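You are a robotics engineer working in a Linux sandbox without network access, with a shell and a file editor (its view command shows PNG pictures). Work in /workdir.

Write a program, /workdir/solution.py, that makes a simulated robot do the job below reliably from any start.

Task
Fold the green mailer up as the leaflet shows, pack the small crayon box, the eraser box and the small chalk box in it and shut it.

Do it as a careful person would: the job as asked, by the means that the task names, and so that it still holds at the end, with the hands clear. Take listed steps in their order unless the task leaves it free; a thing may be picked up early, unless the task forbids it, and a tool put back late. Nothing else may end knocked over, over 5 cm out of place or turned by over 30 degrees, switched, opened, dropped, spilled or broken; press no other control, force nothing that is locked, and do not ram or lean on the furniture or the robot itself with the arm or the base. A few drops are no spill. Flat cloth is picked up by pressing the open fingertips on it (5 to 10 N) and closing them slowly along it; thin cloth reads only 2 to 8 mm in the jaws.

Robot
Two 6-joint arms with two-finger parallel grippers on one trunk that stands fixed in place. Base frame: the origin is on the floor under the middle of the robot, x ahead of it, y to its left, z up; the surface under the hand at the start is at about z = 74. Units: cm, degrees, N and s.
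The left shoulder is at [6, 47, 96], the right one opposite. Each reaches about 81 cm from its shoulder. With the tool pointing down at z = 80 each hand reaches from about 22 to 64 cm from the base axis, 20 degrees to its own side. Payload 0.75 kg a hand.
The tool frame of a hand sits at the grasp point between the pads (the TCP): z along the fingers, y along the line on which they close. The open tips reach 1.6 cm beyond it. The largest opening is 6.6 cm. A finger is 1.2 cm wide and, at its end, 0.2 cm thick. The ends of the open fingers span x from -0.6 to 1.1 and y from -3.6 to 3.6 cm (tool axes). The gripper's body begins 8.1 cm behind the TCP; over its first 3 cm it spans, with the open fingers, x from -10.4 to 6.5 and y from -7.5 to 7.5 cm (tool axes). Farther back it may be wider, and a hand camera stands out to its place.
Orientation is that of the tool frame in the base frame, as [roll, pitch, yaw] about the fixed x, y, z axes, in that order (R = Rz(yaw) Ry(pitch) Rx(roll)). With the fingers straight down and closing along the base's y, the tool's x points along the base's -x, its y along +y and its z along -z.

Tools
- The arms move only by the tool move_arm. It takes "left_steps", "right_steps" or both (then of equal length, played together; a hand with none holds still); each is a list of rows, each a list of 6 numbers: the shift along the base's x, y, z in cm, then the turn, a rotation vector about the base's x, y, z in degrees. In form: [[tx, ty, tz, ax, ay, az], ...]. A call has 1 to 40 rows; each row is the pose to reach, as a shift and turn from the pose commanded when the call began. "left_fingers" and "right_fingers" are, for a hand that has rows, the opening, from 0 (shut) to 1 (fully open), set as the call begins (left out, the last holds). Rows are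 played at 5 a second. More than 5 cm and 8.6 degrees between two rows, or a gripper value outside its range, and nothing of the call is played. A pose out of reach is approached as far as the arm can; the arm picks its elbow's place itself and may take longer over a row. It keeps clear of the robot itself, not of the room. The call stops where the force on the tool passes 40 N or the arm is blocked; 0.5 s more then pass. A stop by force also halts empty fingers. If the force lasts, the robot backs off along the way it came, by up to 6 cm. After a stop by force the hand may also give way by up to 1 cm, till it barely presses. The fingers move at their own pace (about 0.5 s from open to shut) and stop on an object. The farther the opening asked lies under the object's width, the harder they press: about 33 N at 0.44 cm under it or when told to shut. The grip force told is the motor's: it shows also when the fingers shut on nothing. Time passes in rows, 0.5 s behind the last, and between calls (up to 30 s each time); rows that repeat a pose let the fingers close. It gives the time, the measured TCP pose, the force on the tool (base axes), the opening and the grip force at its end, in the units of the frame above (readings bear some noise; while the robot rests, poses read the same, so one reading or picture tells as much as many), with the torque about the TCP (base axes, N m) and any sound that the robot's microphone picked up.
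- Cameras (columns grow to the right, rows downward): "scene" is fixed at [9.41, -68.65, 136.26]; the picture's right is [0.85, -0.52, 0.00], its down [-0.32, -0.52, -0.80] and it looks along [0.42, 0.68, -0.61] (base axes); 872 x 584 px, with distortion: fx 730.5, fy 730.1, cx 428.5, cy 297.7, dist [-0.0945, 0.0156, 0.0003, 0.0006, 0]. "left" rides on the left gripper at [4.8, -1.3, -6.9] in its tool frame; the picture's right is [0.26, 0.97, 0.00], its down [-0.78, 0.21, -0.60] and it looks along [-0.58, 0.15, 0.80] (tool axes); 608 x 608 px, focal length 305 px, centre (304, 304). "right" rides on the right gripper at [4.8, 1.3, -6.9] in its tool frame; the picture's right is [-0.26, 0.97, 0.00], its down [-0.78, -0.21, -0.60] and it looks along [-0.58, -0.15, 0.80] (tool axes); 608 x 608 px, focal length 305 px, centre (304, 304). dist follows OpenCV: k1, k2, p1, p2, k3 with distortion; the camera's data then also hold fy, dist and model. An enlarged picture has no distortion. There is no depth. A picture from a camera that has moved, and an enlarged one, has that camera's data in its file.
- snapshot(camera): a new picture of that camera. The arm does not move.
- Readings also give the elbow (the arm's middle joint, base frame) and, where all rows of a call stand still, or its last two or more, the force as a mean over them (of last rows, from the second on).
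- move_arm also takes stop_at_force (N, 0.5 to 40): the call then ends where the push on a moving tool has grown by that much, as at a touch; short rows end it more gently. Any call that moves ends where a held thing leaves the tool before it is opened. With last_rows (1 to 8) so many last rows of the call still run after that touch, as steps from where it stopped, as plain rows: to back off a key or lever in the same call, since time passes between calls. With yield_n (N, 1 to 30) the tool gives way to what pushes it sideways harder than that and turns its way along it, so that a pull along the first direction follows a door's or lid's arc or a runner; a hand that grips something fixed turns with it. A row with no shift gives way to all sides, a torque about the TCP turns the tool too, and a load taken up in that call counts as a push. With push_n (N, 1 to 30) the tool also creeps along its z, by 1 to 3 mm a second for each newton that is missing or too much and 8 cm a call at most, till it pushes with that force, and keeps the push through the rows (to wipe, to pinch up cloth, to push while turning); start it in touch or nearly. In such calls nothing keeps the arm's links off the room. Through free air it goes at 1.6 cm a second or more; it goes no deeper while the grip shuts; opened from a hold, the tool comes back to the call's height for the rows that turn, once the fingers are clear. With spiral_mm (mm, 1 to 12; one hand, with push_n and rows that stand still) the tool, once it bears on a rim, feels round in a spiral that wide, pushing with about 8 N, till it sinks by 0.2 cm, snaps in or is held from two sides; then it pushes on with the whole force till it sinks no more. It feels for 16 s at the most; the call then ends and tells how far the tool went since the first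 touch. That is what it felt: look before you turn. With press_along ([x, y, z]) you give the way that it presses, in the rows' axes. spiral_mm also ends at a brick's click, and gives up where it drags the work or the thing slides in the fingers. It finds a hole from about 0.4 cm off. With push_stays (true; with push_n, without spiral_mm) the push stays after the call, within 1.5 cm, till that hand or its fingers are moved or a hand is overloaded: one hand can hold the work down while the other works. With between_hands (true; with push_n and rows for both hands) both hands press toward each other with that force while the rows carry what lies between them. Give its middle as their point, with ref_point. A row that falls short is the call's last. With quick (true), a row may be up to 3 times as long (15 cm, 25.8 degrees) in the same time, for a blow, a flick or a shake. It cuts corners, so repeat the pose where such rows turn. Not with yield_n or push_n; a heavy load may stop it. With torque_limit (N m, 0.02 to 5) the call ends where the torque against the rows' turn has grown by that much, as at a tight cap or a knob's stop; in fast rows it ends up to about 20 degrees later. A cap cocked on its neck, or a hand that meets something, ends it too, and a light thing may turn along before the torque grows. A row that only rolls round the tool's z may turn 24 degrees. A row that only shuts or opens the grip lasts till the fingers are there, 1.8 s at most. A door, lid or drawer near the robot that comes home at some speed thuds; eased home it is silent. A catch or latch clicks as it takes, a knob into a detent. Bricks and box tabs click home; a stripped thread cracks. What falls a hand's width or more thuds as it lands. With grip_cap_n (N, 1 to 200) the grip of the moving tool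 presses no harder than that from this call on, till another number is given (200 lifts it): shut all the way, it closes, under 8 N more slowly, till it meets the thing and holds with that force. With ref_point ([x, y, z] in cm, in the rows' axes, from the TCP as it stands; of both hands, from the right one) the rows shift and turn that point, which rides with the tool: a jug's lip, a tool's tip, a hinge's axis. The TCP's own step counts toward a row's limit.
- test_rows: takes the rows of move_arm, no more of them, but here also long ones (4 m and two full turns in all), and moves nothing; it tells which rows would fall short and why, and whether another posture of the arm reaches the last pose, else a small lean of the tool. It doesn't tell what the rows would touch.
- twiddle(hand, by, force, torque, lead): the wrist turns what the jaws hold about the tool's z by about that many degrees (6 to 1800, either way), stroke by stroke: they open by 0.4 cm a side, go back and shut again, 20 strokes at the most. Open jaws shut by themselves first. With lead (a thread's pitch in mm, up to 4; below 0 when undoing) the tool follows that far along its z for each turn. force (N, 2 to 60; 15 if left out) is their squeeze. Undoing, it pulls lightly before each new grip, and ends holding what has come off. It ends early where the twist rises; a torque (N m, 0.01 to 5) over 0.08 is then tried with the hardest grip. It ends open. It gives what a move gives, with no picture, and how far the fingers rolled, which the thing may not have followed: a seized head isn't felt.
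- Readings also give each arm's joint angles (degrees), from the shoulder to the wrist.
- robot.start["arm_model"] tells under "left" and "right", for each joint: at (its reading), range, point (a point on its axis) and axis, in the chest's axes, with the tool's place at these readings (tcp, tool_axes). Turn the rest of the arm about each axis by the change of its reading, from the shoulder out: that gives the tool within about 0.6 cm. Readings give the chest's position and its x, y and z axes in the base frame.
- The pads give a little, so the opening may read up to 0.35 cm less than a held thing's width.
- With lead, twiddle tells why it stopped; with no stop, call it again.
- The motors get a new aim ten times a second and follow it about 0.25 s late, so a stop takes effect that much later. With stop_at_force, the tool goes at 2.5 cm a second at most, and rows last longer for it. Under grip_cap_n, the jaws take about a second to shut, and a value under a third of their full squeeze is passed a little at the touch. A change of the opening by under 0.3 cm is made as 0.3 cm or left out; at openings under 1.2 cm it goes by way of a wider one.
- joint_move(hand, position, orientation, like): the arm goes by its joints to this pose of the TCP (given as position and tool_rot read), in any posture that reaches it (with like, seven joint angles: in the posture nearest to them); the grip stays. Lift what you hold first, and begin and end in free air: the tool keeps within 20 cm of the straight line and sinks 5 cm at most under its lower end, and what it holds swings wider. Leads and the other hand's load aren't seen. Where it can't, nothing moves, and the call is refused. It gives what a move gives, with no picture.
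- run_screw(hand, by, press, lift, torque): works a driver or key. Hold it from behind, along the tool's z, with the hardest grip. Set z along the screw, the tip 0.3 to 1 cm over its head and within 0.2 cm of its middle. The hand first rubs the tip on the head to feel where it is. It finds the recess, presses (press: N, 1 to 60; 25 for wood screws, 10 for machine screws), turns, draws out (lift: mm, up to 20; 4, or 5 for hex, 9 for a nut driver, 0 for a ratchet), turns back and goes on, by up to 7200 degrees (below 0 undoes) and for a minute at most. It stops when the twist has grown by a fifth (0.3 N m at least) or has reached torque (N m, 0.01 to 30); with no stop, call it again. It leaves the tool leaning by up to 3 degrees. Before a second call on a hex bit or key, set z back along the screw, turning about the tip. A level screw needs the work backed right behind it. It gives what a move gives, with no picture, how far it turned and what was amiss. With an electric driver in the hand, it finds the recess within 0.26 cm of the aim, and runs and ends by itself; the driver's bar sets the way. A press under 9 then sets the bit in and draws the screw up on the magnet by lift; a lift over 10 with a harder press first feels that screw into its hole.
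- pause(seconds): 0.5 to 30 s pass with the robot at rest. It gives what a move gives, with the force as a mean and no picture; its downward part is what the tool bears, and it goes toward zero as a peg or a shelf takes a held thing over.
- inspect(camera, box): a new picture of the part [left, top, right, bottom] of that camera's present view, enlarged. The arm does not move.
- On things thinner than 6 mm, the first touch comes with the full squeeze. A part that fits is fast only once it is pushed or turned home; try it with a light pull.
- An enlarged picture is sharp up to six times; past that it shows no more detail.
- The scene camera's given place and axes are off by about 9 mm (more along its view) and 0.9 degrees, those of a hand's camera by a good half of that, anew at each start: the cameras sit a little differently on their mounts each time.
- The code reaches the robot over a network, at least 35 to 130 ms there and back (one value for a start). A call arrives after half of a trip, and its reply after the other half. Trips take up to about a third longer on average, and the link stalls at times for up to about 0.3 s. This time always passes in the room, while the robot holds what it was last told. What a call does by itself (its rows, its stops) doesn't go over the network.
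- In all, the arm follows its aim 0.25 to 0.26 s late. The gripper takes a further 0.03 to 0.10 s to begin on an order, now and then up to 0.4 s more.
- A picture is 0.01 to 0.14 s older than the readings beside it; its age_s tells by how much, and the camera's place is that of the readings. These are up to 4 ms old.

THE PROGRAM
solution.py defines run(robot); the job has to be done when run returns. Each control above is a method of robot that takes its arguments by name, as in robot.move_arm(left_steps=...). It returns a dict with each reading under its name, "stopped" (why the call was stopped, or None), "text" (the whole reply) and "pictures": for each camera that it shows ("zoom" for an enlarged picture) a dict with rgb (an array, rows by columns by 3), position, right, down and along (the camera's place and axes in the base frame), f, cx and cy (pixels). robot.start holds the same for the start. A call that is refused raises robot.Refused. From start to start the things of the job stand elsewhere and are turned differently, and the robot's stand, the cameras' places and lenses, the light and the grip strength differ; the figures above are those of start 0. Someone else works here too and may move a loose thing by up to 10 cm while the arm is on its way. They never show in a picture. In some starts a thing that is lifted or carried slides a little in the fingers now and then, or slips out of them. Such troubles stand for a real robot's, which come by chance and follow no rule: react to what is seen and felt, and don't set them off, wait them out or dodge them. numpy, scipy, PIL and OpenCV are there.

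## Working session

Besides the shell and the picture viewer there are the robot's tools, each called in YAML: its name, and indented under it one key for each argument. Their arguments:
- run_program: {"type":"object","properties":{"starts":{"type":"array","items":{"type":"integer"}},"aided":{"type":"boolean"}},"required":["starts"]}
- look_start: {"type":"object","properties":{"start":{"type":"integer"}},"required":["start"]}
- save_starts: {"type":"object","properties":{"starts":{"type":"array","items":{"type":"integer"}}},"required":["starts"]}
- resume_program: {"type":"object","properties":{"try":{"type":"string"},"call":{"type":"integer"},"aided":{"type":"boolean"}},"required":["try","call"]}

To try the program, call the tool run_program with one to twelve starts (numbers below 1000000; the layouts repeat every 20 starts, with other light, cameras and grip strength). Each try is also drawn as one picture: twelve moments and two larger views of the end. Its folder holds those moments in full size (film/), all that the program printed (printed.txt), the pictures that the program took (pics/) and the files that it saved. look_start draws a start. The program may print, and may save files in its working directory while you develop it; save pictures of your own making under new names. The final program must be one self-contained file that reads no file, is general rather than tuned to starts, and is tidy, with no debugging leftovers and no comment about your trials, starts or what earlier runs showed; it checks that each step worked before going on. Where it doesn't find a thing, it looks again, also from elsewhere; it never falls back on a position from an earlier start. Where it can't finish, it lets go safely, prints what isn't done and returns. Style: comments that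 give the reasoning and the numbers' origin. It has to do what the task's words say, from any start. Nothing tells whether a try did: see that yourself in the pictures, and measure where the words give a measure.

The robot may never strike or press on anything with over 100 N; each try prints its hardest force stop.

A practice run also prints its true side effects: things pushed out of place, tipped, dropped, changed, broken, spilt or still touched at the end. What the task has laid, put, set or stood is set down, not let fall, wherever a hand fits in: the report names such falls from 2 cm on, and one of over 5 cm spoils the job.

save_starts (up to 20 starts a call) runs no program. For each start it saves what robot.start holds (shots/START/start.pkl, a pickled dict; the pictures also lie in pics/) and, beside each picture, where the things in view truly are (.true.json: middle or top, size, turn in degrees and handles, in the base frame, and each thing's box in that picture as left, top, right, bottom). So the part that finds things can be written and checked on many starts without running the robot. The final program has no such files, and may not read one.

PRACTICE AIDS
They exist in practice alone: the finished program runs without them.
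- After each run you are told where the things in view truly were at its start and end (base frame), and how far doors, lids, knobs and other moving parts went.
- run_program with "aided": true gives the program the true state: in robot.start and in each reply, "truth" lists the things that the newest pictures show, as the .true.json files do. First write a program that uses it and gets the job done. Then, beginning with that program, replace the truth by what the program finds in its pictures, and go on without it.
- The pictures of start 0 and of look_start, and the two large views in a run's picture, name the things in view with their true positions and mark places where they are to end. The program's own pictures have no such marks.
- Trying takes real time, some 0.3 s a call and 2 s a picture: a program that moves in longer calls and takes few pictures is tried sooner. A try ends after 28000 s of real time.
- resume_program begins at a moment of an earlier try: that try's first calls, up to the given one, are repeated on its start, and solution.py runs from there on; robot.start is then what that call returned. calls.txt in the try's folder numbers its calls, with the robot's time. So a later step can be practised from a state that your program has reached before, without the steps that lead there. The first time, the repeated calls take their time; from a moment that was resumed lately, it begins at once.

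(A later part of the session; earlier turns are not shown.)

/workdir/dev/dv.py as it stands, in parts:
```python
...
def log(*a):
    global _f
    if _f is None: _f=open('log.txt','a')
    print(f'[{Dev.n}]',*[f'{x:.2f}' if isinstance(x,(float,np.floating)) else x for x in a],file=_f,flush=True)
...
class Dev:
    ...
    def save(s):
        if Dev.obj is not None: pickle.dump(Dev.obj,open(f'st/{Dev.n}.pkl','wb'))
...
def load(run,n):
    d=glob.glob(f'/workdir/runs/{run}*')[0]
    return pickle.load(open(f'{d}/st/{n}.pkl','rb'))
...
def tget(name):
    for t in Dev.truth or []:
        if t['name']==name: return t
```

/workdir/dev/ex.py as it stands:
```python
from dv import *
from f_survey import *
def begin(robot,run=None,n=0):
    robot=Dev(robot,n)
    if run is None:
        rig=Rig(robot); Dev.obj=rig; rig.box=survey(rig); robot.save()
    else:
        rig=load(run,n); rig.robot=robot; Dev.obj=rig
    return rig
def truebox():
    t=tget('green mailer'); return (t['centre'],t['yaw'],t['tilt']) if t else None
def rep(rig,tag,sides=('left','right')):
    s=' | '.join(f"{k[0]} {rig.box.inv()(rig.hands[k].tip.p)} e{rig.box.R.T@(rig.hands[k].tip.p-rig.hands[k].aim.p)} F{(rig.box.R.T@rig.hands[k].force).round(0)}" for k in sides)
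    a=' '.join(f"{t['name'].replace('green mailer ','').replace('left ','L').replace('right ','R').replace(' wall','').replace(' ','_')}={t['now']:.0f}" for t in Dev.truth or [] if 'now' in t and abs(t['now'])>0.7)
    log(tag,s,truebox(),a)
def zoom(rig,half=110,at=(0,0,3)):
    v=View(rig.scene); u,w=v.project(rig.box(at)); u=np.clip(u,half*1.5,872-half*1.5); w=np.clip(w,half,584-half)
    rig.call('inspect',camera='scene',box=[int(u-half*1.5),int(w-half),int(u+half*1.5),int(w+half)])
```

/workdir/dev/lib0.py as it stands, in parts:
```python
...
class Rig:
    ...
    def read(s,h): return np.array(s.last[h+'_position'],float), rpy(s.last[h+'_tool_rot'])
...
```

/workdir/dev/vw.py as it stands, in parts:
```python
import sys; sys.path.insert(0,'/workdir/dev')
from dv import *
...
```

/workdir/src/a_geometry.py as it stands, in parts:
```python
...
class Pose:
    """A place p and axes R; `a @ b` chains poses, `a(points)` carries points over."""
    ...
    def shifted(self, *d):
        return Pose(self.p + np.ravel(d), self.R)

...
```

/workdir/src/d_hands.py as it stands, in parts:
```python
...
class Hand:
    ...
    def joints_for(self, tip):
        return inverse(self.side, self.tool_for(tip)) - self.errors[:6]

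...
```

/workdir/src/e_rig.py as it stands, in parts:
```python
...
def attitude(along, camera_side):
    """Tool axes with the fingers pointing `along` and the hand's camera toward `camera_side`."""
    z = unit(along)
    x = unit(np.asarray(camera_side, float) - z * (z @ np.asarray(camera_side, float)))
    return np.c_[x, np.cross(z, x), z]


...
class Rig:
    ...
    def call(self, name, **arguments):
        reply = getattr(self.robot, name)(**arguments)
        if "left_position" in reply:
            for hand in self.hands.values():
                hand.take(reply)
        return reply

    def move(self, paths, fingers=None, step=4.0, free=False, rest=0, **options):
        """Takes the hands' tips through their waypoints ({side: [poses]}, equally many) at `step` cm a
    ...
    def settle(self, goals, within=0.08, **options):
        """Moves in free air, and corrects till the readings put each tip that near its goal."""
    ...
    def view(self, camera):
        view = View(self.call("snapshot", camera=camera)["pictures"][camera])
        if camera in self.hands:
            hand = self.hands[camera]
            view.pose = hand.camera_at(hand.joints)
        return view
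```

```bash
cd /workdir; cat > solution.py <<'EOF'
import sys; sys.path.insert(0,'/workdir/dev')
from ex import *
def run(robot):
    rig=begin(robot,'012',39); B=rig.box=rig.box.shifted(0.3,-0.4,0)
    R=attitude((-sin(10),0,-cos(10)),(0,-1,0)); w=3.0
    def at(r,a,dz=0):
        return B@Pose(vec(9.0+r*cos(a),-7.0,r*sin(a)+dz),R)@Pose((0,-np.sign(R[0,1])*w/2,0))
    L=4.73
    log(rig.hands['right'].joints_for(at(L+0.8,0,0)))
    rig.settle({'right':[at(L+0.8,0,12),at(L+0.8,0,2)]},fingers={'right':w}); rep(rig,'above')
    for z in (0.6,-0.2):
        rig.move({'right':at(L+0.8,0,z)},step=0.7,free=z>0.5); rep(rig,f'z{z}',['right'])
    rig.view('right')
    rig.move({'right':at(L-0.3,0,-0.2)},step=0.4); rep(rig,'in',['right'])
    prev=0
    for a in (10,25,40,55):
        rig.move({'right':[at(L-0.35,b,-0.2) for b in np.linspace(prev,a,3)[1:]]},step=0.4); rep(rig,f'a{a}',['right']); prev=a
    zoom(rig,at=(12,0,0)); rig.view('right')
    for a in (70,90,110,130,150):
        rig.move({'right':[at(L-0.8,b) for b in np.linspace(prev,a,5)[1:]]},step=1); rep(rig,f'a{a}',['right'])
        prev=max(a-50,5)
        rig.move({'right':[at(L-0.8,b) for b in np.linspace(a,prev,5)[1:]]},step=1.5); rep(rig,f'back{prev}',['right'])
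    zoom(rig); rig.call('pause',seconds=20); rep(rig,'20s'); rig.robot.save()
EOF
```

```text
(no output)
```

resume_program:
  try: "runs/012_start2"
  call: 39
  aided: true

```text
start 2: the program ran to its end; ended at 126 s after 24 calls; force stops 0; side effects: kit mailer is still touched; picture: runs/014_start2/film.png
truly, at the start (base frame, cm): green mailer middle [34.3, -12.4, 74.1], turned -92.0 degrees; small crayon box middle [48.3, 23.2, 75.2], turned -99.0 degrees; green mailer inside top [34.7, -12.4, 74.3], turned -92.0 degrees; eraser box middle [39.9, 25.0, 75.2], turned -99.0 degrees; small chalk box middle [32.1, 26.8, 75.2], turned -99.0 degrees; green mailer left front ear middle [26.8, -0.9, 74.1], turned to -0.0 degrees (shut 90.0, open 0.0); green mailer front wall middle [26.3, -12.2, 74.1], turned to 0.0 degrees (shut 90.0, open 0.0); green mailer left outer wall middle [34.7, -0.1, 74.1], turned to -0.0 degrees (shut 90.0, open 0.0); green mailer left wall top middle [34.8, 3.1, 74.1], turned to -0.0 degrees (shut 90.0, open 0.0); green mailer left inner wall middle [34.9, 6.2, 74.1], turned to -0.0 degrees (shut 90.0, open 0.0); green mailer left back ear middle [42.6, -1.4, 74.1], turned to 0.0 degrees (shut 90.0, open 0.0); green mailer back wall middle [42.4, -12.6, 74.1], turned to -0.0 degrees (shut 90.0, open 0.0); green mailer right front ear middle [26.1, -23.4, 74.1], turned to -0.0 degrees (shut 90.0, open 0.0); green mailer right outer wall middle [34.0, -24.6, 74.1], turned to -0.0 degrees (shut 90.0, open 0.0); supply tray middle [39.9, 25.0, 74.5], turned -102.0 degrees; green mailer right wall top middle [33.9, -27.9, 74.1], turned to -0.0 degrees (shut 90.0, open 0.0)
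truly, at the end (base frame, cm): green mailer middle [34.6, -12.9, 74.1], turned -92.0 degrees; small crayon box middle [48.3, 23.2, 75.2], turned -99.0 degrees; green mailer inside top [35.0, -12.9, 74.3], turned -92.0 degrees; eraser box middle [39.9, 25.0, 75.2], turned -99.0 degrees; small chalk box middle [32.1, 26.8, 75.2], turned -99.0 degrees; green mailer left outer wall middle [35.1, -0.6, 74.1], turned to 0.0 degrees (shut 90.0, open 0.0); green mailer right front ear middle [26.3, -23.8, 74.2], turned to 0.0 degrees (shut 90.0, open 0.0); green mailer left back ear middle [43.0, -1.9, 74.2], turned to 0.0 degrees (shut 90.0, open 0.0); green mailer left wall top middle [35.2, 2.6, 74.2], turned to -0.0 degrees (shut 90.0, open 0.0); green mailer front wall middle [26.6, -12.6, 74.2], turned to 0.0 degrees (shut 90.0, open 0.0); green mailer back wall middle [42.7, -13.2, 74.1], turned to 0.0 degrees (shut 90.0, open 0.0); green mailer right outer wall middle [34.2, -25.1, 74.1], turned to 0.0 degrees (shut 90.0, open 0.0); green mailer left front ear middle [27.2, -1.3, 74.2], turned to 0.0 degrees (shut 90.0, open 0.0); green mailer left inner wall middle [35.3, 5.7, 74.2], turned to -0.0 degrees (shut 90.0, open 0.0); green mailer right wall top middle [34.1, -28.3, 74.2], turned to -0.0 degrees (shut 90.0, open 0.0); green mailer right inner wall middle [33.9, -31.5, 74.2], turned to -0.0 degrees (shut 90.0, open 0.0)
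truly, parts that move: green mailer left front ear turns from 90 (shut) to 0 (open) degrees: -0 at the start, -0 to -0 on the way, 0 at the end; green mailer front wall turns from 90 (shut) to 0 (open) degrees: 0 at the start, 0 to 0 on the way, 0 at the end; green mailer left outer wall turns from 90 (shut) to 0 (open) degrees: -0 at the start, -0 to -0 on the way, 0 at the end; green mailer left wall top turns from 90 (shut) to 0 (open) degrees: -0 at the start, -0 to -0 on the way, -0 at the end; green mailer left inner wall turns from 90 (shut) to 0 (open) degrees: -0 at the start, -0 to -0 on the way, -0 at the end; green mailer left back ear turns from 90 (shut) to 0 (open) degrees: 0 at the start, 0 to 0 on the way, 0 at the end; green mailer back wall turns from 90 (shut) to 0 (open) degrees: -0 at the start, -0 to -0 on the way, 0 at the end; green mailer right front ear turns from 90 (shut) to 0 (open) degrees: -0 at the start, -0 to 6.9 on the way, 0 at the end
```

```bash
/workdir/dev/lg
```

```text
014_start2
[39] [37.71 17.5 135.86 23.69 23.29 20.3]
[41] above l [-6. 1.41 0.03] e[0.39 0.22 0.83] F[-4. -3. 7.] | r [13.11 -6.95 2.23] e[0. 0. 0.] F[-2. 1. 0.] ([34.6, -12.8, 74.1], -92.0, 0) 
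[42] z0.6 r [13.16 -7.07 0.82] e[0. 0. 0.] F[-0. 1. 1.] ([34.6, -12.8, 74.1], -92.0, 0) 
[43] z-0.2 r [12.96 -6.89 0.15] e[-0.1 0.11 0.09] F[1. -2. 2.] ([34.6, -12.8, 74.1], -92.0, 0) 
[45] in r [12.24 -6.84 0.] e[0.29 0.16 -0.06] F[5. -1. 2.] ([34.6, -12.8, 74.1], -92.0, 0) 
[46] a10 r [12.16 -6.92 0.58] e[0.32 0.08 -0.24] F[3. -1. -4.] ([34.6, -12.8, 74.1], -92.0, 0) Rfront_ear=7
[47] a25 r [11.52 -6.91 1.89] e[0.03 0.09 -0.03] F[1. 0. -3.] ([34.6, -12.8, 74.1], -92.0, 0) 
[48] a40 r [10.9 -6.87 2.83] e[0.02 0.13 -0.05] F[0. 0. -2.] ([34.6, -12.8, 74.1], -92.0, 0) 
[49] a55 r [10.04 -6.84 3.59] e[0.01 0.16 -0.06] F[0. -1. -3.] ([34.6, -12.8, 74.1], -92.0, 0) 
[52] a70 r [8.88 -6.95 3.92] e[0.01 0.05 -0.04] F[3. -2. 1.] ([34.6, -12.8, 74.1], -92.0, 0) 
[53] back20 r [11.08 -6.88 1.68] e[-0.14 0.12 0.07] F[-2. 1. 2.] ([34.6, -12.8, 74.1], -92.0, 0) 
[54] a90 r [7.49 -6.86 4.18] e[-0.03 0.14 -0.01] F[3. -2. 1.] ([34.6, -12.8, 74.1], -92.0, 0) 
[55] back40 r [10.49 -6.86 2.82] e[-0.04 0.14 0.03] F[-1. 0. 3.] ([34.6, -12.8, 74.1], -92.0, 0) 
[56] a110 r [6.18 -6.89 4.03] e[0. 0.11 0.08] F[2. -2. 1.] ([34.6, -12.8, 74.1], -92.0, 0) 
[57] back60 r [9.4 -6.84 3.68] e[-0.09 0.16 0.01] F[-2. 2. -2.] ([34.6, -12.8, 74.1], -92.0, 0) 
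[58] a130 r [4.97 -6.83 3.35] e[-0.02 0.17 0.08] F[3. -2. 0.] ([34.6, -12.8, 74.1], -92.0, 0) 
[59] back80 r [8.17 -6.81 4.09] e[-0.03 0.19 -0.04] F[-2. 2. -2.] ([34.6, -12.8, 74.1], -92.0, 0) 
[60] a150 r [4.1 -6.99 2.3] e[-0.02 0.01 0.07] F[3. -2. 2.] ([34.6, -12.8, 74.1], -92.0, 0) 
[61] back100 r [6.77 -6.95 4.02] e[-0.07 0.05 -0.11] F[-3. 2. -2.] ([34.6, -12.8, 74.1], -92.0, 0) 
[63] 20s l [-5.88 1.52 0.03] e[0.51 0.33 0.83] F[-2. -1. 7.] | r [6.93 -6.96 4.14] e[0.09 0.04 0.01] F[-2. 1. -2.] ([34.6, -12.9, 74.1], -92.0, 0) 
```

```bash
cd /workdir; cat >> dev/ex.py <<'EOF'
def ang(name):
    t=tget('green mailer '+name); return t['now'] if t else None
EOF
cat > solution.py <<'EOF'
import sys; sys.path.insert(0,'/workdir/dev')
from ex import *
def run(robot):
    rig=begin(robot,'012',39); B=rig.box=rig.box.shifted(0.3,-0.4,0)
    R=attitude((-sin(10),0,-cos(10)),(0,-1,0)); w=3.0
    def at(r,a,dz=0):
        return B@Pose(vec(9.0+r*cos(a),-7.0,r*sin(a)+dz),R)@Pose((0,-np.sign(R[0,1])*w/2,0))
    L=4.65
    rig.settle({'right':[at(L+0.8,0,12),at(L+0.8,0,2)]},fingers={'right':w}); rep(rig,'above'); rig.view('right')
    for pre,step in ((0.3,0.8),(0.55,0.8),(0.8,0.8),(0.8,0.4)):
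        rig.move({'right':[at(L+0.8,0,3),at(L+0.8,0,0.6)]},step=1.5,free=True)
        rig.move({'right':[at(L+0.8,0,-0.3),at(L-pre,0,-0.3)]},step=0.5); rep(rig,f'in {pre}',['right'])
        rig.move({'right':[at(L-pre,b,-0.3) for b in (8,16,24,32,40)]},step=step); rep(rig,f'a40',['right'])
        if (ang('right front ear') or 0)>15: break
    zoom(rig,at=(12,0,0)); rig.view('right')
    rig.move({'right':[at(L+1.5,30),at(L+1.5,0,0.3)]},step=1.5,free=True); rep(rig,'let go',['right'])
    rig.move({'right':[at(L-0.6,0,0.3)]},step=1); rep(rig,'under',['right'])
    prev=4
    for a in (50,70,90,110,130,150):
        rig.move({'right':[at(L-1.0,b) for b in np.linspace(prev,a,6)[1:]]},step=1); rep(rig,f'a{a}',['right'])
        prev=max(a-55,5)
        rig.move({'right':[at(L-1.0,b) for b in np.linspace(a,prev,5)[1:]]},step=1.5); rep(rig,f'back{prev}',['right'])
    zoom(rig); rig.call('pause',seconds=20); rep(rig,'20s'); rig.robot.save()
EOF
```

```text
(no output)
```

resume_program:
  try: "runs/012_start2"
  call: 39
  aided: true

```text
start 2: the program ran to its end; ended at 127 s after 24 calls; force stops 0; side effects: kit mailer is still touched; kit mailer right front ear is still touched; picture: runs/015_start2/film.png
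truly, at the start (base frame, cm): green mailer middle [34.3, -12.4, 74.1], turned -92.0 degrees; small crayon box middle [48.3, 23.2, 75.2], turned -99.0 degrees; green mailer inside top [34.7, -12.4, 74.3], turned -92.0 degrees; eraser box middle [39.9, 25.0, 75.2], turned -99.0 degrees; small chalk box middle [32.1, 26.8, 75.2], turned -99.0 degrees; green mailer left front ear middle [26.8, -0.9, 74.1], turned to -0.0 degrees (shut 90.0, open 0.0); green mailer front wall middle [26.3, -12.2, 74.1], turned to 0.0 degrees (shut 90.0, open 0.0); green mailer left outer wall middle [34.7, -0.1, 74.1], turned to -0.0 degrees (shut 90.0, open 0.0); green mailer left wall top middle [34.8, 3.1, 74.1], turned to -0.0 degrees (shut 90.0, open 0.0); green mailer left inner wall middle [34.9, 6.2, 74.1], turned to -0.0 degrees (shut 90.0, open 0.0); green mailer left back ear middle [42.6, -1.4, 74.1], turned to 0.0 degrees (shut 90.0, open 0.0); green mailer back wall middle [42.4, -12.6, 74.1], turned to -0.0 degrees (shut 90.0, open 0.0); green mailer right front ear middle [26.1, -23.4, 74.1], turned to -0.0 degrees (shut 90.0, open 0.0); green mailer right outer wall middle [34.0, -24.6, 74.1], turned to -0.0 degrees (shut 90.0, open 0.0); supply tray middle [39.9, 25.0, 74.5], turned -102.0 degrees; green mailer right wall top middle [33.9, -27.9, 74.1], turned to -0.0 degrees (shut 90.0, open 0.0)
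truly, at the end (base frame, cm): green mailer middle [34.7, -12.7, 74.1], turned -94.0 degrees; small crayon box middle [48.3, 23.2, 75.2], turned -99.0 degrees; green mailer inside top [35.1, -12.7, 74.3], turned -94.0 degrees; eraser box middle [39.9, 25.0, 75.2], turned -99.0 degrees; small chalk box middle [32.1, 26.8, 75.2], turned -99.0 degrees; green mailer right front ear middle [26.2, -21.1, 76.4], turned to 90.2 degrees (shut 90.0, open 0.0); green mailer left outer wall middle [35.5, -0.4, 74.1], turned to 0.0 degrees (shut 90.0, open 0.0); green mailer left back ear middle [43.3, -1.9, 74.2], turned to 0.0 degrees (shut 90.0, open 0.0); green mailer left wall top middle [35.7, 2.8, 74.2], turned to -0.0 degrees (shut 90.0, open 0.0); green mailer back wall middle [42.8, -13.2, 74.1], turned to 0.0 degrees (shut 90.0, open 0.0); green mailer right outer wall middle [33.9, -24.9, 74.1], turned to 0.0 degrees (shut 90.0, open 0.0); green mailer front wall middle [26.7, -12.1, 74.2], turned to 0.1 degrees (shut 90.0, open 0.0); green mailer left front ear middle [27.5, -0.9, 74.2], turned to 0.0 degrees (shut 90.0, open 0.0); green mailer right wall top middle [33.7, -28.1, 74.2], turned to -0.0 degrees (shut 90.0, open 0.0); green mailer left inner wall middle [35.9, 5.9, 74.2], turned to -0.0 degrees (shut 90.0, open 0.0); green mailer right inner wall middle [33.5, -31.2, 74.2], turned to -0.0 degrees (shut 90.0, open 0.0)
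truly, parts that move: green mailer left front ear turns from 90 (shut) to 0 (open) degrees: -0 at the start, -0 to -0 on the way, 0 at the end; green mailer front wall turns from 90 (shut) to 0 (open) degrees: 0 at the start, 0 to 0.2 on the way, 0.1 at the end; green mailer left outer wall turns from 90 (shut) to 0 (open) degrees: -0 at the start, -0 to -0 on the way, 0 at the end; green mailer left wall top turns from 90 (shut) to 0 (open) degrees: -0 at the start, -0 to -0 on the way, -0 at the end; green mailer left inner wall turns from 90 (shut) to 0 (open) degrees: -0 at the start, -0 to -0 on the way, -0 at the end; green mailer left back ear turns from 90 (shut) to 0 (open) degrees: 0 at the start, 0 to 0 on the way, 0 at the end; green mailer back wall turns from 90 (shut) to 0 (open) degrees: -0 at the start, -0 to -0 on the way, 0 at the end; green mailer right front ear turns from 90 (shut) to 0 (open) degrees: -0 at the start, -0 to 145.8 on the way, 90.2 at the end
```

```bash
/workdir/dev/lg
```

```text
015_start2
[41] above l [-5.99 1.41 0.03] e[0.4 0.22 0.83] F[-4. -3. 7.] | r [13.02 -6.97 2.2] e[0. 0. 0.] F[-1. -0. 2.] ([34.6, -12.8, 74.1], -92.0, 0) 
[44] in 0.3 r [12.26 -6.79 -0.06] e[0.39 0.21 -0.02] F[5. -3. 4.] ([34.6, -12.8, 74.1], -92.0, 0) 
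[45] a40 r [11.35 -6.96 2.55] e[0.49 0.04 -0.21] F[5. -1. -2.] ([34.6, -12.7, 74.1], -92.0, 0) Rfront_ear=33
[48] let go r [13.62 -6.84 0.66] e[0. 0. 0.] F[-1. 0. 2.] ([34.7, -12.7, 74.1], -92.0, 0) Rfront_ear=11
[49] under r [11.98 -6.95 0.51] e[0.4 0.05 -0.05] F[4. -1. 2.] ([34.6, -12.7, 74.1], -93.0, 0) Rfront_ear=11
[50] a50 r [10.13 -6.91 2.86] e[0.26 0.09 -0.2] F[4. -0. -2.] ([34.7, -12.6, 74.1], -94.0, 0) Rfront_ear=50
[51] back5 r [11.25 -6.93 0.54] e[0.09 0.07 -0.04] F[-1. 1. 2.] ([34.7, -12.6, 74.1], -94.0, 0) Rfront_ear=24
[52] a70 r [8.93 -7.02 3.47] e[0.16 -0.02 -0.22] F[2. -0. -3.] ([34.7, -12.6, 74.1], -94.0, 0) Rfront_ear=67
[53] back15 r [10.94 -6.91 1.23] e[-0.11 0.09 0.03] F[-1. 0. 2.] ([34.7, -12.6, 74.1], -94.0, 0) Rfront_ear=32
[54] a90 r [7.69 -6.92 3.73] e[0.16 0.08 -0.18] F[5. -2. 1.] ([34.7, -12.6, 74.1], -94.0, 0) Rfront_ear=84
[55] back35 r [10.45 -6.92 2.32] e[-0.06 0.08 -0.04] F[0. 0. 2.] ([34.7, -12.6, 74.1], -94.0, 0) Rfront_ear=45
[56] a110 r [6.4 -6.95 3.63] e[0.13 0.05 -0.06] F[4. -3. 2.] ([34.7, -12.6, 74.1], -94.0, 0) Rfront_ear=104
[57] back55 r [9.52 -6.91 3.19] e[-0.09 0.09 -0.06] F[-2. 2. -1.] ([34.7, -12.6, 74.1], -94.0, 0) Rfront_ear=60
[58] a130 r [5.29 -6.94 3.03] e[0.11 0.06 -0.02] F[3. -2. 3.] ([34.7, -12.6, 74.1], -94.0, 0) Rfront_ear=124
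[59] back75 r [8.42 -6.88 3.71] e[-0.05 0.12 -0.07] F[-2. 3. -2.] ([34.7, -12.6, 74.1], -94.0, 0) Rfront_ear=75
[60] a150 r [4.33 -6.84 2.16] e[-0.03 0.16 0.07] F[4. -1. 1.] ([34.7, -12.6, 74.1], -94.0, 0) Rfront_ear=146
[61] back95 r [7.18 -6.99 3.75] e[-0.03 0.01 -0.15] F[-2. 3. -2.] ([34.7, -12.6, 74.1], -94.0, 0) Rfront_ear=92
[63] 20s l [-5.95 1.72 0.01] e[0.45 0.53 0.81] F[-2. -1. 7.] | r [7.34 -7.02 3.82] e[0.13 -0.02 -0.08] F[-2. 1. -2.] ([34.7, -12.7, 74.1], -94.0, 0) Rfront_ear=90
```

```bash
cd /workdir; cat > solution.py <<'EOF'
import sys; sys.path.insert(0,'/workdir/dev')
from ex import *
def run(robot):
    rig=begin(robot,'015',63); B=rig.box=Pose(rig.box.p+(0.1,0.1,0),rz(-93.7))
    R=attitude((-sin(10),0,-cos(10)),(0,-1,0)); w=3.0
    def at(r,a,dz=0,f=1):
        return B@Pose(vec(9.0+r*cos(a),-7.0,r*sin(a)+dz),R)@Pose((0,-f*np.sign(R[0,1])*w/2,0))
    r=3.6; cur=[95]
    def to(a,tag=''):
        rig.move({'right':[at(r,b) for b in np.linspace(cur[0],a,6)[1:]]},step=1.3); cur[0]=a; log(tag,a,ang('right front ear'))
    def wait(t):
        rig.call('pause',seconds=t); log('wait',t,ang('right front ear'))
    to(75); wait(2); wait(10); to(150); wait(25); to(75); wait(2); wait(20)
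    for a in (30,15): 
        rig.move({'right':[at(r,b,f=-1) for b in np.linspace(100 if a==30 else 70,a,6)]},step=1.3); log('rev',a,ang('right front ear'))
        rig.move({'right':[at(r,b,f=-1) for b in np.linspace(a,85,6)]},step=1.3); log('free',ang('right front ear')); wait(3)
    cur[0]=50
    to(96); to(40); wait(2); to(96); wait(30); wait(30); to(40); wait(2); wait(20)
    to(96); to(40); to(96); to(40)
EOF
```

```text
(no output)
```

resume_program:
  try: "runs/015_start2"
  call: 63
  aided: true

```text
start 2: the program ran to its end; ended at 312 s after 27 calls; force stops 0; side effects: kit mailer is still touched; picture: runs/016_start2/film.png
truly, at the start (base frame, cm): green mailer middle [34.3, -12.4, 74.1], turned -92.0 degrees; small crayon box middle [48.3, 23.2, 75.2], turned -99.0 degrees; green mailer inside top [34.7, -12.4, 74.3], turned -92.0 degrees; eraser box middle [39.9, 25.0, 75.2], turned -99.0 degrees; small chalk box middle [32.1, 26.8, 75.2], turned -99.0 degrees; green mailer left front ear middle [26.8, -0.9, 74.1], turned to -0.0 degrees (shut 90.0, open 0.0); green mailer front wall middle [26.3, -12.2, 74.1], turned to 0.0 degrees (shut 90.0, open 0.0); green mailer left outer wall middle [34.7, -0.1, 74.1], turned to -0.0 degrees (shut 90.0, open 0.0); green mailer left wall top middle [34.8, 3.1, 74.1], turned to -0.0 degrees (shut 90.0, open 0.0); green mailer left inner wall middle [34.9, 6.2, 74.1], turned to -0.0 degrees (shut 90.0, open 0.0); green mailer left back ear middle [42.6, -1.4, 74.1], turned to 0.0 degrees (shut 90.0, open 0.0); green mailer back wall middle [42.4, -12.6, 74.1], turned to -0.0 degrees (shut 90.0, open 0.0); green mailer right front ear middle [26.1, -23.4, 74.1], turned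 to -0.0 degrees (shut 90.0, open 0.0); green mailer right outer wall middle [34.0, -24.6, 74.1], turned to -0.0 degrees (shut 90.0, open 0.0); supply tray middle [39.9, 25.0, 74.5], turned -102.0 degrees; green mailer right wall top middle [33.9, -27.9, 74.1], turned to -0.0 degrees (shut 90.0, open 0.0)
truly, at the end (base frame, cm): green mailer middle [34.7, -12.7, 74.1], turned -94.0 degrees; small crayon box middle [48.3, 23.2, 75.2], turned -99.0 degrees; green mailer inside top [35.1, -12.7, 74.3], turned -94.0 degrees; eraser box middle [39.9, 25.0, 75.2], turned -99.0 degrees; small chalk box middle [32.1, 26.8, 75.2], turned -99.0 degrees; green mailer right front ear middle [26.2, -22.2, 76.1], turned to 61.5 degrees (shut 90.0, open 0.0); green mailer left outer wall middle [35.5, -0.5, 74.2], turned to 0.0 degrees (shut 90.0, open 0.0); green mailer left back ear middle [43.3, -2.0, 74.2], turned to 0.0 degrees (shut 90.0, open 0.0); green mailer right outer wall middle [33.9, -24.9, 74.1], turned to 0.0 degrees (shut 90.0, open 0.0); green mailer left wall top middle [35.7, 2.8, 74.2], turned to -0.0 degrees (shut 90.0, open 0.0); green mailer right wall top middle [33.7, -28.2, 74.2], turned to -0.0 degrees (shut 90.0, open 0.0); green mailer back wall middle [42.8, -13.2, 74.1], turned to 0.0 degrees (shut 90.0, open 0.0); green mailer left front ear middle [27.5, -1.0, 74.2], turned to 0.0 degrees (shut 90.0, open 0.0); green mailer right inner wall middle [33.5, -31.3, 74.2], turned to -0.0 degrees (shut 90.0, open 0.0); green mailer front wall middle [26.7, -12.2, 74.2], turned to 0.0 degrees (shut 90.0, open 0.0); green mailer left inner wall middle [35.9, 5.9, 74.2], turned to -0.0 degrees (shut 90.0, open 0.0)
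truly, parts that move: green mailer left front ear turns from 90 (shut) to 0 (open) degrees: -0 at the start, -0 to -0 on the way, 0 at the end; green mailer front wall turns from 90 (shut) to 0 (open) degrees: 0 at the start, 0 to 0.2 on the way, 0 at the end; green mailer left outer wall turns from 90 (shut) to 0 (open) degrees: -0 at the start, -0 to -0 on the way, 0 at the end; green mailer left wall top turns from 90 (shut) to 0 (open) degrees: -0 at the start, -0 to -0 on the way, -0 at the end; green mailer left inner wall turns from 90 (shut) to 0 (open) degrees: -0 at the start, -0 to -0 on the way, -0 at the end; green mailer left back ear turns from 90 (shut) to 0 (open) degrees: 0 at the start, 0 to 0 on the way, 0 at the end; green mailer back wall turns from 90 (shut) to 0 (open) degrees: -0 at the start, -0 to -0 on the way, 0 at the end; green mailer right front ear turns from 90 (shut) to 0 (open) degrees: -0 at the start, -0 to 152.1 on the way, 61.5 at the end
```

```bash
/workdir/dev/lg | paste -sd' '; cd /workdir; python3 - <<'EOF'
import json,glob
seen=set()
for f in glob.glob('shots/*/pics/*.true.json'):
    for t in json.load(open(f))['things']:
        n=t['name']
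        if n not in seen and ('lid' in n or 'tuck' in n or 'right inner' in n or 'mailer' not in n): seen.add(n); print({k:v for k,v in t.items() if k not in('box','centre','foot_top_z','tilt')} if 'mailer' in n else n)
EOF
```

```text
016_start2 [64] 75 78.40 [65] wait 2 78.00 [66] wait 10 77.00 [67] 150 150.30 [68] wait 25 152.10 [69] 75 91.10 [70] wait 2 91.10 [71] wait 20 91.10 [72] rev 30 31.10 [73] free 59.20 [74] wait 3 59.20 [75] rev 15 16.00 [76] free 47.90 [77] wait 3 49.00 [78] 96 96.70 [79] 40 61.50 [80] wait 2 61.50 [81] 96 95.80 [82] wait 30 100.50 [83] wait 30 101.10 [84] 40 61.50 [85] wait 2 61.50 [86] wait 20 61.50 [87] 96 96.10 [88] 40 61.50 [89] 96 98.50 [90] 40 61.50
small crayon box
eraser box
small chalk box
supply tray
{'name': 'green mailer left lid wing', 'handles': [[47.4, 5.5, 74.1]], 'moves': 'turns', 'axis': [0.86, 0.51, 0.0], 'pivot': [48.4, 1.4, 74.1], 'now': 0.0, 'shut_open': [90.0, 0.0]}
{'name': 'green mailer right inner wall', 'handles': [[29.8, -27.8, 74.1]], 'moves': 'turns', 'axis': [-0.83, 0.55, 0.0], 'pivot': [32.5, -23.7, 74.1], 'now': -0.0, 'shut_open': [90.0, 0.0]}
{'name': 'green mailer lid', 'moves': 'turns', 'axis': [-0.35, -0.93, 0.0], 'pivot': [41.9, -18.6, 74.1], 'now': -0.0, 'shut_open': [90.0, 0.0]}
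{'name': 'green mailer right lid wing', 'handles': [[36.0, 3.9, 74.1]], 'moves': 'turns', 'axis': [0.71, -0.71, 0.0], 'pivot': [34.0, 0.1, 74.1], 'now': 0.0, 'shut_open': [90.0, 0.0]}
{'name': 'green mailer tuck flap', 'handles': [[21.5, 1.0, 74.1]], 'moves': 'turns', 'axis': [0.71, 0.71, 0.0], 'pivot': [24.5, -2.0, 74.1], 'now': -0.0, 'shut_open': [90.0, 0.0]}
```

```bash
cd /workdir; cat > solution.py <<'EOF'
import sys; sys.path.insert(0,'/workdir/dev')
from ex import *
def run(robot):
    rig=begin(robot,'012',39); B=rig.box=rig.box.shifted(0.3,-0.4,0)
    R=attitude((-sin(15),0,-cos(15)),(0,-1,0)); w=3.5
    def at(r,a,dz=0):
        return B@Pose(vec(9.0+r*cos(a),7.0,r*sin(a)+dz),R)@Pose((0,-np.sign(R[0,1])*w/2,0))
    L=4.65; A=lambda: ang('right back ear')
    rig.settle({'right':[at(L+0.8,0,12),at(L+0.8,0,2)]},fingers={'right':w}); rig.view('right')
    rig.move({'right':[at(L+0.8,0,0.6)]},step=1.5,free=True)
    rig.move({'right':[at(L+0.8,0,-0.3),at(L-0.4,0,-0.3)]},step=0.5)
    rig.move({'right':[at(L-0.4,b,-0.3) for b in (8,16,24,32,40)]},step=0.8); log('lift',A())
    rig.move({'right':[at(L+1.5,30),at(L+0.6,0,0.4)]},step=1.5,free=True); rest=A(); log('rest',rest)
    for a,hold in ((50,0),(50,20),(70,0),(90,0),(90,0),(90,20),(110,0),(130,0),(130,5),(130,20),(150,0),(150,5),(150,20),(168,0),(168,20)):
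        b0=max(rest-25,5)
        rig.move({'right':[at(3.8,b) for b in np.linspace(b0,a,7)]},step=1.5); m=A()
        if hold: rig.call('pause',seconds=hold)
        m2=A(); b1=max(rest-30,5)
        rig.move({'right':[at(3.8,b) for b in np.linspace(a,b1,5)[1:]]+[at(L+0.4,b1)]},step=2); rest=A(); log(a,hold,':',m,m2,'->',rest,';')
    rig.call('pause',seconds=25); log(A())
EOF
```

```text
(no output)
```

resume_program:
  try: "runs/012_start2"
  call: 39
  aided: true

```text
start 2: the program ran to its end; ended at 301 s after 45 calls; force stops 0; side effects: kit mailer is still touched; picture: runs/017_start2/film.png
truly, at the start (base frame, cm): green mailer middle [34.3, -12.4, 74.1], turned -92.0 degrees; small crayon box middle [48.3, 23.2, 75.2], turned -99.0 degrees; green mailer inside top [34.7, -12.4, 74.3], turned -92.0 degrees; eraser box middle [39.9, 25.0, 75.2], turned -99.0 degrees; small chalk box middle [32.1, 26.8, 75.2], turned -99.0 degrees; green mailer left front ear middle [26.8, -0.9, 74.1], turned to -0.0 degrees (shut 90.0, open 0.0); green mailer front wall middle [26.3, -12.2, 74.1], turned to 0.0 degrees (shut 90.0, open 0.0); green mailer left outer wall middle [34.7, -0.1, 74.1], turned to -0.0 degrees (shut 90.0, open 0.0); green mailer left wall top middle [34.8, 3.1, 74.1], turned to -0.0 degrees (shut 90.0, open 0.0); green mailer left inner wall middle [34.9, 6.2, 74.1], turned to -0.0 degrees (shut 90.0, open 0.0); green mailer left back ear middle [42.6, -1.4, 74.1], turned to 0.0 degrees (shut 90.0, open 0.0); green mailer back wall middle [42.4, -12.6, 74.1], turned to -0.0 degrees (shut 90.0, open 0.0); green mailer right front ear middle [26.1, -23.4, 74.1], turned to -0.0 degrees (shut 90.0, open 0.0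); green mailer right outer wall middle [34.0, -24.6, 74.1], turned to -0.0 degrees (shut 90.0, open 0.0); supply tray middle [39.9, 25.0, 74.5], turned -102.0 degrees; green mailer right wall top middle [33.9, -27.9, 74.1], turned to -0.0 degrees (shut 90.0, open 0.0)
truly, at the end (base frame, cm): green mailer middle [34.8, -13.0, 74.1], turned -91.0 degrees; small crayon box middle [48.3, 23.2, 75.2], turned -99.0 degrees; green mailer inside top [35.2, -13.0, 74.3], turned -91.0 degrees; eraser box middle [39.9, 25.0, 75.2], turned -99.0 degrees; small chalk box middle [32.1, 26.8, 75.2], turned -99.0 degrees; green mailer right back ear middle [42.5, -24.4, 74.2], turned to 2.3 degrees (shut 90.0, open 0.0); green mailer left outer wall middle [35.0, -0.7, 74.2], turned to 0.0 degrees (shut 90.0, open 0.0); green mailer left back ear middle [42.9, -1.9, 74.2], turned to 0.0 degrees (shut 90.0, open 0.0); green mailer right outer wall middle [34.5, -25.2, 74.1], turned to 0.0 degrees (shut 90.0, open 0.0); green mailer right wall top middle [34.5, -28.4, 74.2], turned to -0.0 degrees (shut 90.0, open 0.0); green mailer left wall top middle [35.1, 2.5, 74.2], turned to -0.0 degrees (shut 90.0, open 0.0); green mailer back wall middle [42.8, -13.1, 74.1], turned to 0.0 degrees (shut 90.0, open 0.0); green mailer right lid wing middle [50.5, -23.6, 74.2], turned to -0.0 degrees (shut 90.0, open 0.0); green mailer right inner wall middle [34.4, -31.6, 74.2], turned to -0.0 degrees (shut 90.0, open 0.0); green mailer left front ear middle [27.1, -1.6, 74.2], turned to 0.0 degrees (shut 90.0, open 0.0); green mailer left inner wall middle [35.2, 5.7, 74.2], turned to -0.0 degrees (shut 90.0, open 0.0)
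truly, parts that move: green mailer left front ear turns from 90 (shut) to 0 (open) degrees: -0 at the start, -0 to -0 on the way, 0 at the end; green mailer front wall turns from 90 (shut) to 0 (open) degrees: 0 at the start, 0 to 0 on the way, 0 at the end; green mailer left outer wall turns from 90 (shut) to 0 (open) degrees: -0 at the start, -0 to -0 on the way, 0 at the end; green mailer left wall top turns from 90 (shut) to 0 (open) degrees: -0 at the start, -0 to -0 on the way, -0 at the end; green mailer left inner wall turns from 90 (shut) to 0 (open) degrees: -0 at the start, -0 to -0 on the way, -0 at the end; green mailer left back ear turns from 90 (shut) to 0 (open) degrees: 0 at the start, 0 to 0 on the way, 0 at the end; green mailer back wall turns from 90 (shut) to 0 (open) degrees: -0 at the start, -0 to -0 on the way, 0 at the end; green mailer right front ear turns from 90 (shut) to 0 (open) degrees: -0 at the start, -0 to -0 on the way, -0 at the end
```

```bash
/workdir/dev/lg | paste -sd' '
```

```text
017_start2 [45] lift 2.00 [46] rest 2.00 [48] 50 0 : 2.00 2.00 -> 2.00 ; [51] 50 20 : 2.00 2.10 -> 2.10 ; [53] 70 0 : 2.10 2.10 -> 2.10 ; [55] 90 0 : 2.10 2.10 -> 2.10 ; [57] 90 0 : 2.10 2.10 -> 2.10 ; [60] 90 20 : 2.10 2.10 -> 2.10 ; [62] 110 0 : 2.10 2.10 -> 2.10 ; [64] 130 0 : 2.10 2.10 -> 2.10 ; [67] 130 5 : 2.10 2.10 -> 2.10 ; [70] 130 20 : 2.10 2.20 -> 2.20 ; [72] 150 0 : 2.20 2.20 -> 2.20 ; [75] 150 5 : 2.20 2.20 -> 2.20 ; [78] 150 20 : 2.20 2.20 -> 2.20 ; [80] 168 0 : 2.20 2.20 -> 2.20 ; [83] 168 20 : 2.20 2.30 -> 2.30 ; [84] 2.30
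```

```bash
cd /workdir; python3 - <<'EOF'
s=open('solution.py').read()
a=s.index("    rig.move({'right':[at(L+0.8,0,0.6)]}"); b=s.index("    for a,hold")
s=s[:a]+'''    for pre in (0.6,0.6,0.8,0.8):
        rig.move({'right':[at(L+0.8,0,0.6)]},step=1.5,free=True)
        rig.move({'right':[at(L+0.8,0,-0.3),at(L-pre,0,-0.3)]},step=0.5); rep(rig,'in',['right'])
        rig.move({'right':[at(L-pre,b,-0.3) for b in (8,16,24,32,40)]},step=0.8); rep(rig,'lift',['right'])
        rig.move({'right':[at(L+1.5,30),at(L+1.2,0,0.4)]},step=1.5,free=True); rest=A(); log('rest',rest)
        if rest>7: break
    else: return
'''+s[b:]
s=s.replace("[at(L+0.4,b1)]","[at(L+1.0,b1)]")
open('solution.py','w').write(s)
EOF
```

```text
(no output)
```

resume_program:
  try: "runs/012_start2"
  call: 39
  aided: true

```text
start 2: the program ran to its end; ended at 311 s after 49 calls; force stops 0; side effects: kit mailer is still touched; kit mailer right back ear is still touched; picture: runs/018_start2/film.png
truly, at the start (base frame, cm): green mailer middle [34.3, -12.4, 74.1], turned -92.0 degrees; small crayon box middle [48.3, 23.2, 75.2], turned -99.0 degrees; green mailer inside top [34.7, -12.4, 74.3], turned -92.0 degrees; eraser box middle [39.9, 25.0, 75.2], turned -99.0 degrees; small chalk box middle [32.1, 26.8, 75.2], turned -99.0 degrees; green mailer left front ear middle [26.8, -0.9, 74.1], turned to -0.0 degrees (shut 90.0, open 0.0); green mailer front wall middle [26.3, -12.2, 74.1], turned to 0.0 degrees (shut 90.0, open 0.0); green mailer left outer wall middle [34.7, -0.1, 74.1], turned to -0.0 degrees (shut 90.0, open 0.0); green mailer left wall top middle [34.8, 3.1, 74.1], turned to -0.0 degrees (shut 90.0, open 0.0); green mailer left inner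 wall middle [34.9, 6.2, 74.1], turned to -0.0 degrees (shut 90.0, open 0.0); green mailer left back ear middle [42.6, -1.4, 74.1], turned to 0.0 degrees (shut 90.0, open 0.0); green mailer back wall middle [42.4, -12.6, 74.1], turned to -0.0 degrees (shut 90.0, open 0.0); green mailer right front ear middle [26.1, -23.4, 74.1], turned to -0.0 degrees (shut 90.0, open 0.0); green mailer right outer wall middle [34.0, -24.6, 74.1], turned to -0.0 degrees (shut 90.0, open 0.0); supply tray middle [39.9, 25.0, 74.5], turned -102.0 degrees; green mailer right wall top middle [33.9, -27.9, 74.1], turned to -0.0 degrees (shut 90.0, open 0.0)
truly, at the end (base frame, cm): green mailer middle [35.0, -12.9, 74.1], turned -90.0 degrees; small crayon box middle [48.3, 23.2, 75.2], turned -99.0 degrees; green mailer inside top [35.4, -12.9, 74.3], turned -90.0 degrees; eraser box middle [39.9, 25.0, 75.2], turned -99.0 degrees; small chalk box middle [32.1, 26.8, 75.2], turned -99.0 degrees; green mailer right back ear middle [43.0, -23.7, 75.4], turned to 35.0 degrees (shut 90.0, open 0.0); green mailer left outer wall middle [34.9, -0.7, 74.2], turned to 0.0 degrees (shut 90.0, open 0.0); green mailer right outer wall middle [35.1, -25.2, 74.1], turned to 0.0 degrees (shut 90.0, open 0.0); green mailer right wall top middle [35.1, -28.4, 74.2], turned to -0.0 degrees (shut 90.0, open 0.0); green mailer left back ear middle [42.8, -1.6, 74.2], turned to 0.0 degrees (shut 90.0, open 0.0); green mailer right inner wall middle [35.1, -31.6, 74.2], turned to -0.0 degrees (shut 90.0, open 0.0); green mailer left wall top middle [34.9, 2.5, 74.2], turned to -0.0 degrees (shut 90.0, open 0.0); green mailer back wall middle [43.1, -12.9, 74.1], turned to 0.0 degrees (shut 90.0, open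 0.0); green mailer right lid wing middle [51.1, -23.1, 74.2], turned to -0.0 degrees (shut 90.0, open 0.0); green mailer left front ear middle [27.0, -1.8, 74.2], turned to 0.0 degrees (shut 90.0, open 0.0); green mailer left inner wall middle [34.9, 5.7, 74.2], turned to -0.0 degrees (shut 90.0, open 0.0)
truly, parts that move: green mailer left front ear turns from 90 (shut) to 0 (open) degrees: -0 at the start, -0 to -0 on the way, 0 at the end; green mailer front wall turns from 90 (shut) to 0 (open) degrees: 0 at the start, 0 to 0 on the way, 0 at the end; green mailer left outer wall turns from 90 (shut) to 0 (open) degrees: -0 at the start, -0 to -0 on the way, 0 at the end; green mailer left wall top turns from 90 (shut) to 0 (open) degrees: -0 at the start, -0 to -0 on the way, -0 at the end; green mailer left inner wall turns from 90 (shut) to 0 (open) degrees: -0 at the start, -0 to -0 on the way, -0 at the end; green mailer left back ear turns from 90 (shut) to 0 (open) degrees: 0 at the start, 0 to 0 on the way, 0 at the end; green mailer back wall turns from 90 (shut) to 0 (open) degrees: -0 at the start, -0 to -0 on the way, 0 at the end; green mailer right front ear turns from 90 (shut) to 0 (open) degrees: -0 at the start, -0 to -0 on the way, -0 at the end
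```

```bash
/workdir/dev/lg | paste -sd' '
```

```text
018_start2 [44] in r [11.94 7.26 0.18] e[0.58 0.26 0.03] F[7. -5. 6.] ([34.7, -12.8, 74.1], -91.0, 0)  [45] lift r [10.37 7.11 2.7] e[-0.05 0.11 -0.06] F[1. 1. -2.] ([34.8, -12.8, 74.1], -91.0, 0) Rback_ear=4 [46] rest 4.30 [48] in r [11.84 7.32 0.2] e[0.48 0.32 0.05] F[5. -3. 5.] ([34.8, -12.8, 74.1], -91.0, 0) Rback_ear=4 [49] lift r [10.98 7.29 2.69] e[0.57 0.29 -0.06] F[3. -0. -2.] ([34.8, -12.8, 74.1], -91.0, 0) Rback_ear=37 [50] rest 13.30 [52] 50 0 : 50.80 50.80 -> 23.00 ; [55] 50 20 : 53.50 58.70 -> 31.60 ; [57] 70 0 : 70.30 70.30 -> 30.60 ; [59] 90 0 : 86.70 86.70 -> 32.10 ; [61] 90 0 : 86.20 86.20 -> 31.30 ; [64] 90 20 : 87.40 90.40 -> 33.20 ; [66] 110 0 : 105.90 105.90 -> 31.80 ; [68] 130 0 : 127.80 127.80 -> 32.40 ; [71] 130 5 : 126.30 127.30 -> 33.00 ; [74] 130 20 : 126.50 128.70 -> 31.90 ; [76] 150 0 : 146.90 146.90 -> 32.60 ; [79] 150 5 : 147.30 148.10 -> 33.70 ; [82] 150 20 : 145.90 147.80 -> 31.70 ; [84] 168 0 : 165.40 165.40 -> 34.00 ; [87] 168 20 : 165.60 166.70 -> 34.00 ; [88] 35.00
```

```bash
cd /workdir; cat > solution.py <<'EOF'
import sys; sys.path.insert(0,'/workdir/dev')
from ex import *
def run(robot):
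    rig=begin(robot,'018',50); B=rig.box
    R=attitude((-sin(22),0,-cos(22)),(0,-1,0))
    def at(r,a,dz=0): return B@Pose(vec(9.0+r*cos(a),7.0,r*sin(a)+dz),R)
    L=4.65; A=lambda: ang('right back ear'); rest=13
    rig.move({'right':[at(L+1.5,3)]},fingers={'right':0},rest=3)
    for a,hold in ((50,0),(50,20),(70,0),(90,0),(90,0),(90,20),(110,0),(130,0),(130,20),(150,0),(150,20),(168,0),(168,20)):
        b0=max(rest-30,4)
        rig.move({'right':[at(L+1.5,b0)]+[at(3.9,b) for b in np.linspace(b0,a,7)]},step=1.5); m=A()
        if hold: rig.call('pause',seconds=hold)
        m2=A(); b1=max(rest-35,4)
        rig.move({'right':[at(3.9,b) for b in np.linspace(a,b1,5)[1:]]+[at(L+2.5,b1)]},step=2); rest=A(); log(a,hold,':',m,m2,'->',rest,';')
    rig.call('pause',seconds=25); log(A())
    for a in (80,60,40,20):
        rig.move({'right':[at(7,40),at(7,90),at(7,rest+25),at(4,rest+25)]+[at(4,b) for b in np.linspace(rest+25,a,5)[1:]]},step=2); m=A()
        rig.move({'right':[at(4,b) for b in np.linspace(a,rest+25,5)[1:]]+[at(7,rest+25)]},step=2); rest=A(); log('rev',a,':',m,'->',rest,';')
EOF
```

```text
(no output)
```

resume_program:
  try: "runs/018_start2"
  call: 50
  aided: true

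```text
start 2: the program ran to its end; ended at 311 s after 41 calls; force stops 0; side effects: kit mailer is still touched; picture: runs/019_start2/film.png
truly, at the start (base frame, cm): green mailer middle [34.3, -12.4, 74.1], turned -92.0 degrees; small crayon box middle [48.3, 23.2, 75.2], turned -99.0 degrees; green mailer inside top [34.7, -12.4, 74.3], turned -92.0 degrees; eraser box middle [39.9, 25.0, 75.2], turned -99.0 degrees; small chalk box middle [32.1, 26.8, 75.2], turned -99.0 degrees; green mailer left front ear middle [26.8, -0.9, 74.1], turned to -0.0 degrees (shut 90.0, open 0.0); green mailer front wall middle [26.3, -12.2, 74.1], turned to 0.0 degrees (shut 90.0, open 0.0); green mailer left outer wall middle [34.7, -0.1, 74.1], turned to -0.0 degrees (shut 90.0, open 0.0); green mailer left wall top middle [34.8, 3.1, 74.1], turned to -0.0 degrees (shut 90.0, open 0.0); green mailer left inner wall middle [34.9, 6.2, 74.1], turned to -0.0 degrees (shut 90.0, open 0.0); green mailer left back ear middle [42.6, -1.4, 74.1], turned to 0.0 degrees (shut 90.0, open 0.0); green mailer back wall middle [42.4, -12.6, 74.1], turned to -0.0 degrees (shut 90.0, open 0.0); green mailer right front ear middle [26.1, -23.4, 74.1], turned to -0.0 degrees (shut 90.0, open 0.0); green mailer right outer wall middle [34.0, -24.6, 74.1], turned to -0.0 degrees (shut 90.0, open 0.0); supply tray middle [39.9, 25.0, 74.5], turned -102.0 degrees; green mailer right wall top middle [33.9, -27.9, 74.1], turned to -0.0 degrees (shut 90.0, open 0.0)
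truly, at the end (base frame, cm): green mailer middle [35.2, -12.8, 74.1], turned -88.0 degrees; small crayon box middle [48.3, 23.2, 75.2], turned -99.0 degrees; green mailer inside top [35.6, -12.8, 74.3], turned -88.0 degrees; eraser box middle [39.9, 25.0, 75.2], turned -99.0 degrees; small chalk box middle [32.1, 26.8, 75.2], turned -99.0 degrees; green mailer left outer wall middle [34.8, -0.5, 74.2], turned to 0.1 degrees (shut 90.0, open 0.0); green mailer right back ear middle [43.5, -23.0, 75.9], turned to 49.6 degrees (shut 90.0, open 0.0); green mailer left back ear middle [42.7, -1.3, 74.2], turned to 0.0 degrees (shut 90.0, open 0.0); green mailer left wall top middle [34.7, 2.7, 74.2], turned to -0.0 degrees (shut 90.0, open 0.0); green mailer back wall middle [43.3, -12.5, 74.1], turned to 0.0 degrees (shut 90.0, open 0.0); green mailer left front ear middle [26.9, -1.8, 74.2], turned to 0.0 degrees (shut 90.0, open 0.0); green mailer right outer wall middle [35.6, -25.0, 74.2], turned to 0.0 degrees (shut 90.0, open 0.0); green mailer front wall middle [27.2, -13.1, 74.2], turned to 0.2 degrees (shut 90.0, open 0.0); green mailer right wall top middle [35.7, -28.3, 74.2], turned to -0.0 degrees (shut 90.0, open 0.0); green mailer left inner wall middle [34.6, 5.8, 74.2], turned to -0.0 degrees (shut 90.0, open 0.0); green mailer right lid wing middle [51.5, -22.5, 74.2], turned to 0.0 degrees (shut 90.0, open 0.0)
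truly, parts that move: green mailer left front ear turns from 90 (shut) to 0 (open) degrees: -0 at the start, -0 to 0.1 on the way, 0 at the end; green mailer front wall turns from 90 (shut) to 0 (open) degrees: 0 at the start, 0 to 0.2 on the way, 0.2 at the end; green mailer left outer wall turns from 90 (shut) to 0 (open) degrees: -0 at the start, -0 to 0.3 on the way, 0.1 at the end; green mailer left wall top turns from 90 (shut) to 0 (open) degrees: -0 at the start, -0 to -0 on the way, -0 at the end; green mailer left inner wall turns from 90 (shut) to 0 (open) degrees: -0 at the start, -0 to -0 on the way, -0 at the end; green mailer left back ear turns from 90 (shut) to 0 (open) degrees: 0 at the start, 0 to 0 on the way, 0 at the end; green mailer back wall turns from 90 (shut) to 0 (open) degrees: -0 at the start, -0 to -0 on the way, 0 at the end; green mailer right front ear turns from 90 (shut) to 0 (open) degrees: -0 at the start, -0 to -0 on the way, -0 at the end
```

```bash
/workdir/dev/lg | paste -sd' '
```

```text
019_start2 [53] 50 0 : 47.50 47.50 -> 15.60 ; [56] 50 20 : 51.50 56.30 -> 24.40 ; [58] 70 0 : 68.30 68.30 -> 25.30 ; [60] 90 0 : 85.50 85.50 -> 31.20 ; [62] 90 0 : 83.80 83.80 -> 32.90 ; [65] 90 20 : 85.90 88.60 -> 51.30 ; [67] 110 0 : 103.20 103.20 -> 54.40 ; [69] 130 0 : 124.70 124.70 -> 62.50 ; [72] 130 20 : 125.60 128.20 -> 76.00 ; [74] 150 0 : 146.80 146.80 -> 80.10 ; [77] 150 20 : 146.90 148.20 -> 88.60 ; [79] 168 0 : 163.70 163.70 -> 92.00 ; [82] 168 20 : 164.50 165.50 -> 99.50 ; [83] 99.50 [85] rev 80 : 70.10 -> 80.30 ; [87] rev 60 : 53.30 -> 79.70 ; [89] rev 40 : 35.70 -> 66.70 ; [91] rev 20 : 18.80 -> 49.60 ;
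```

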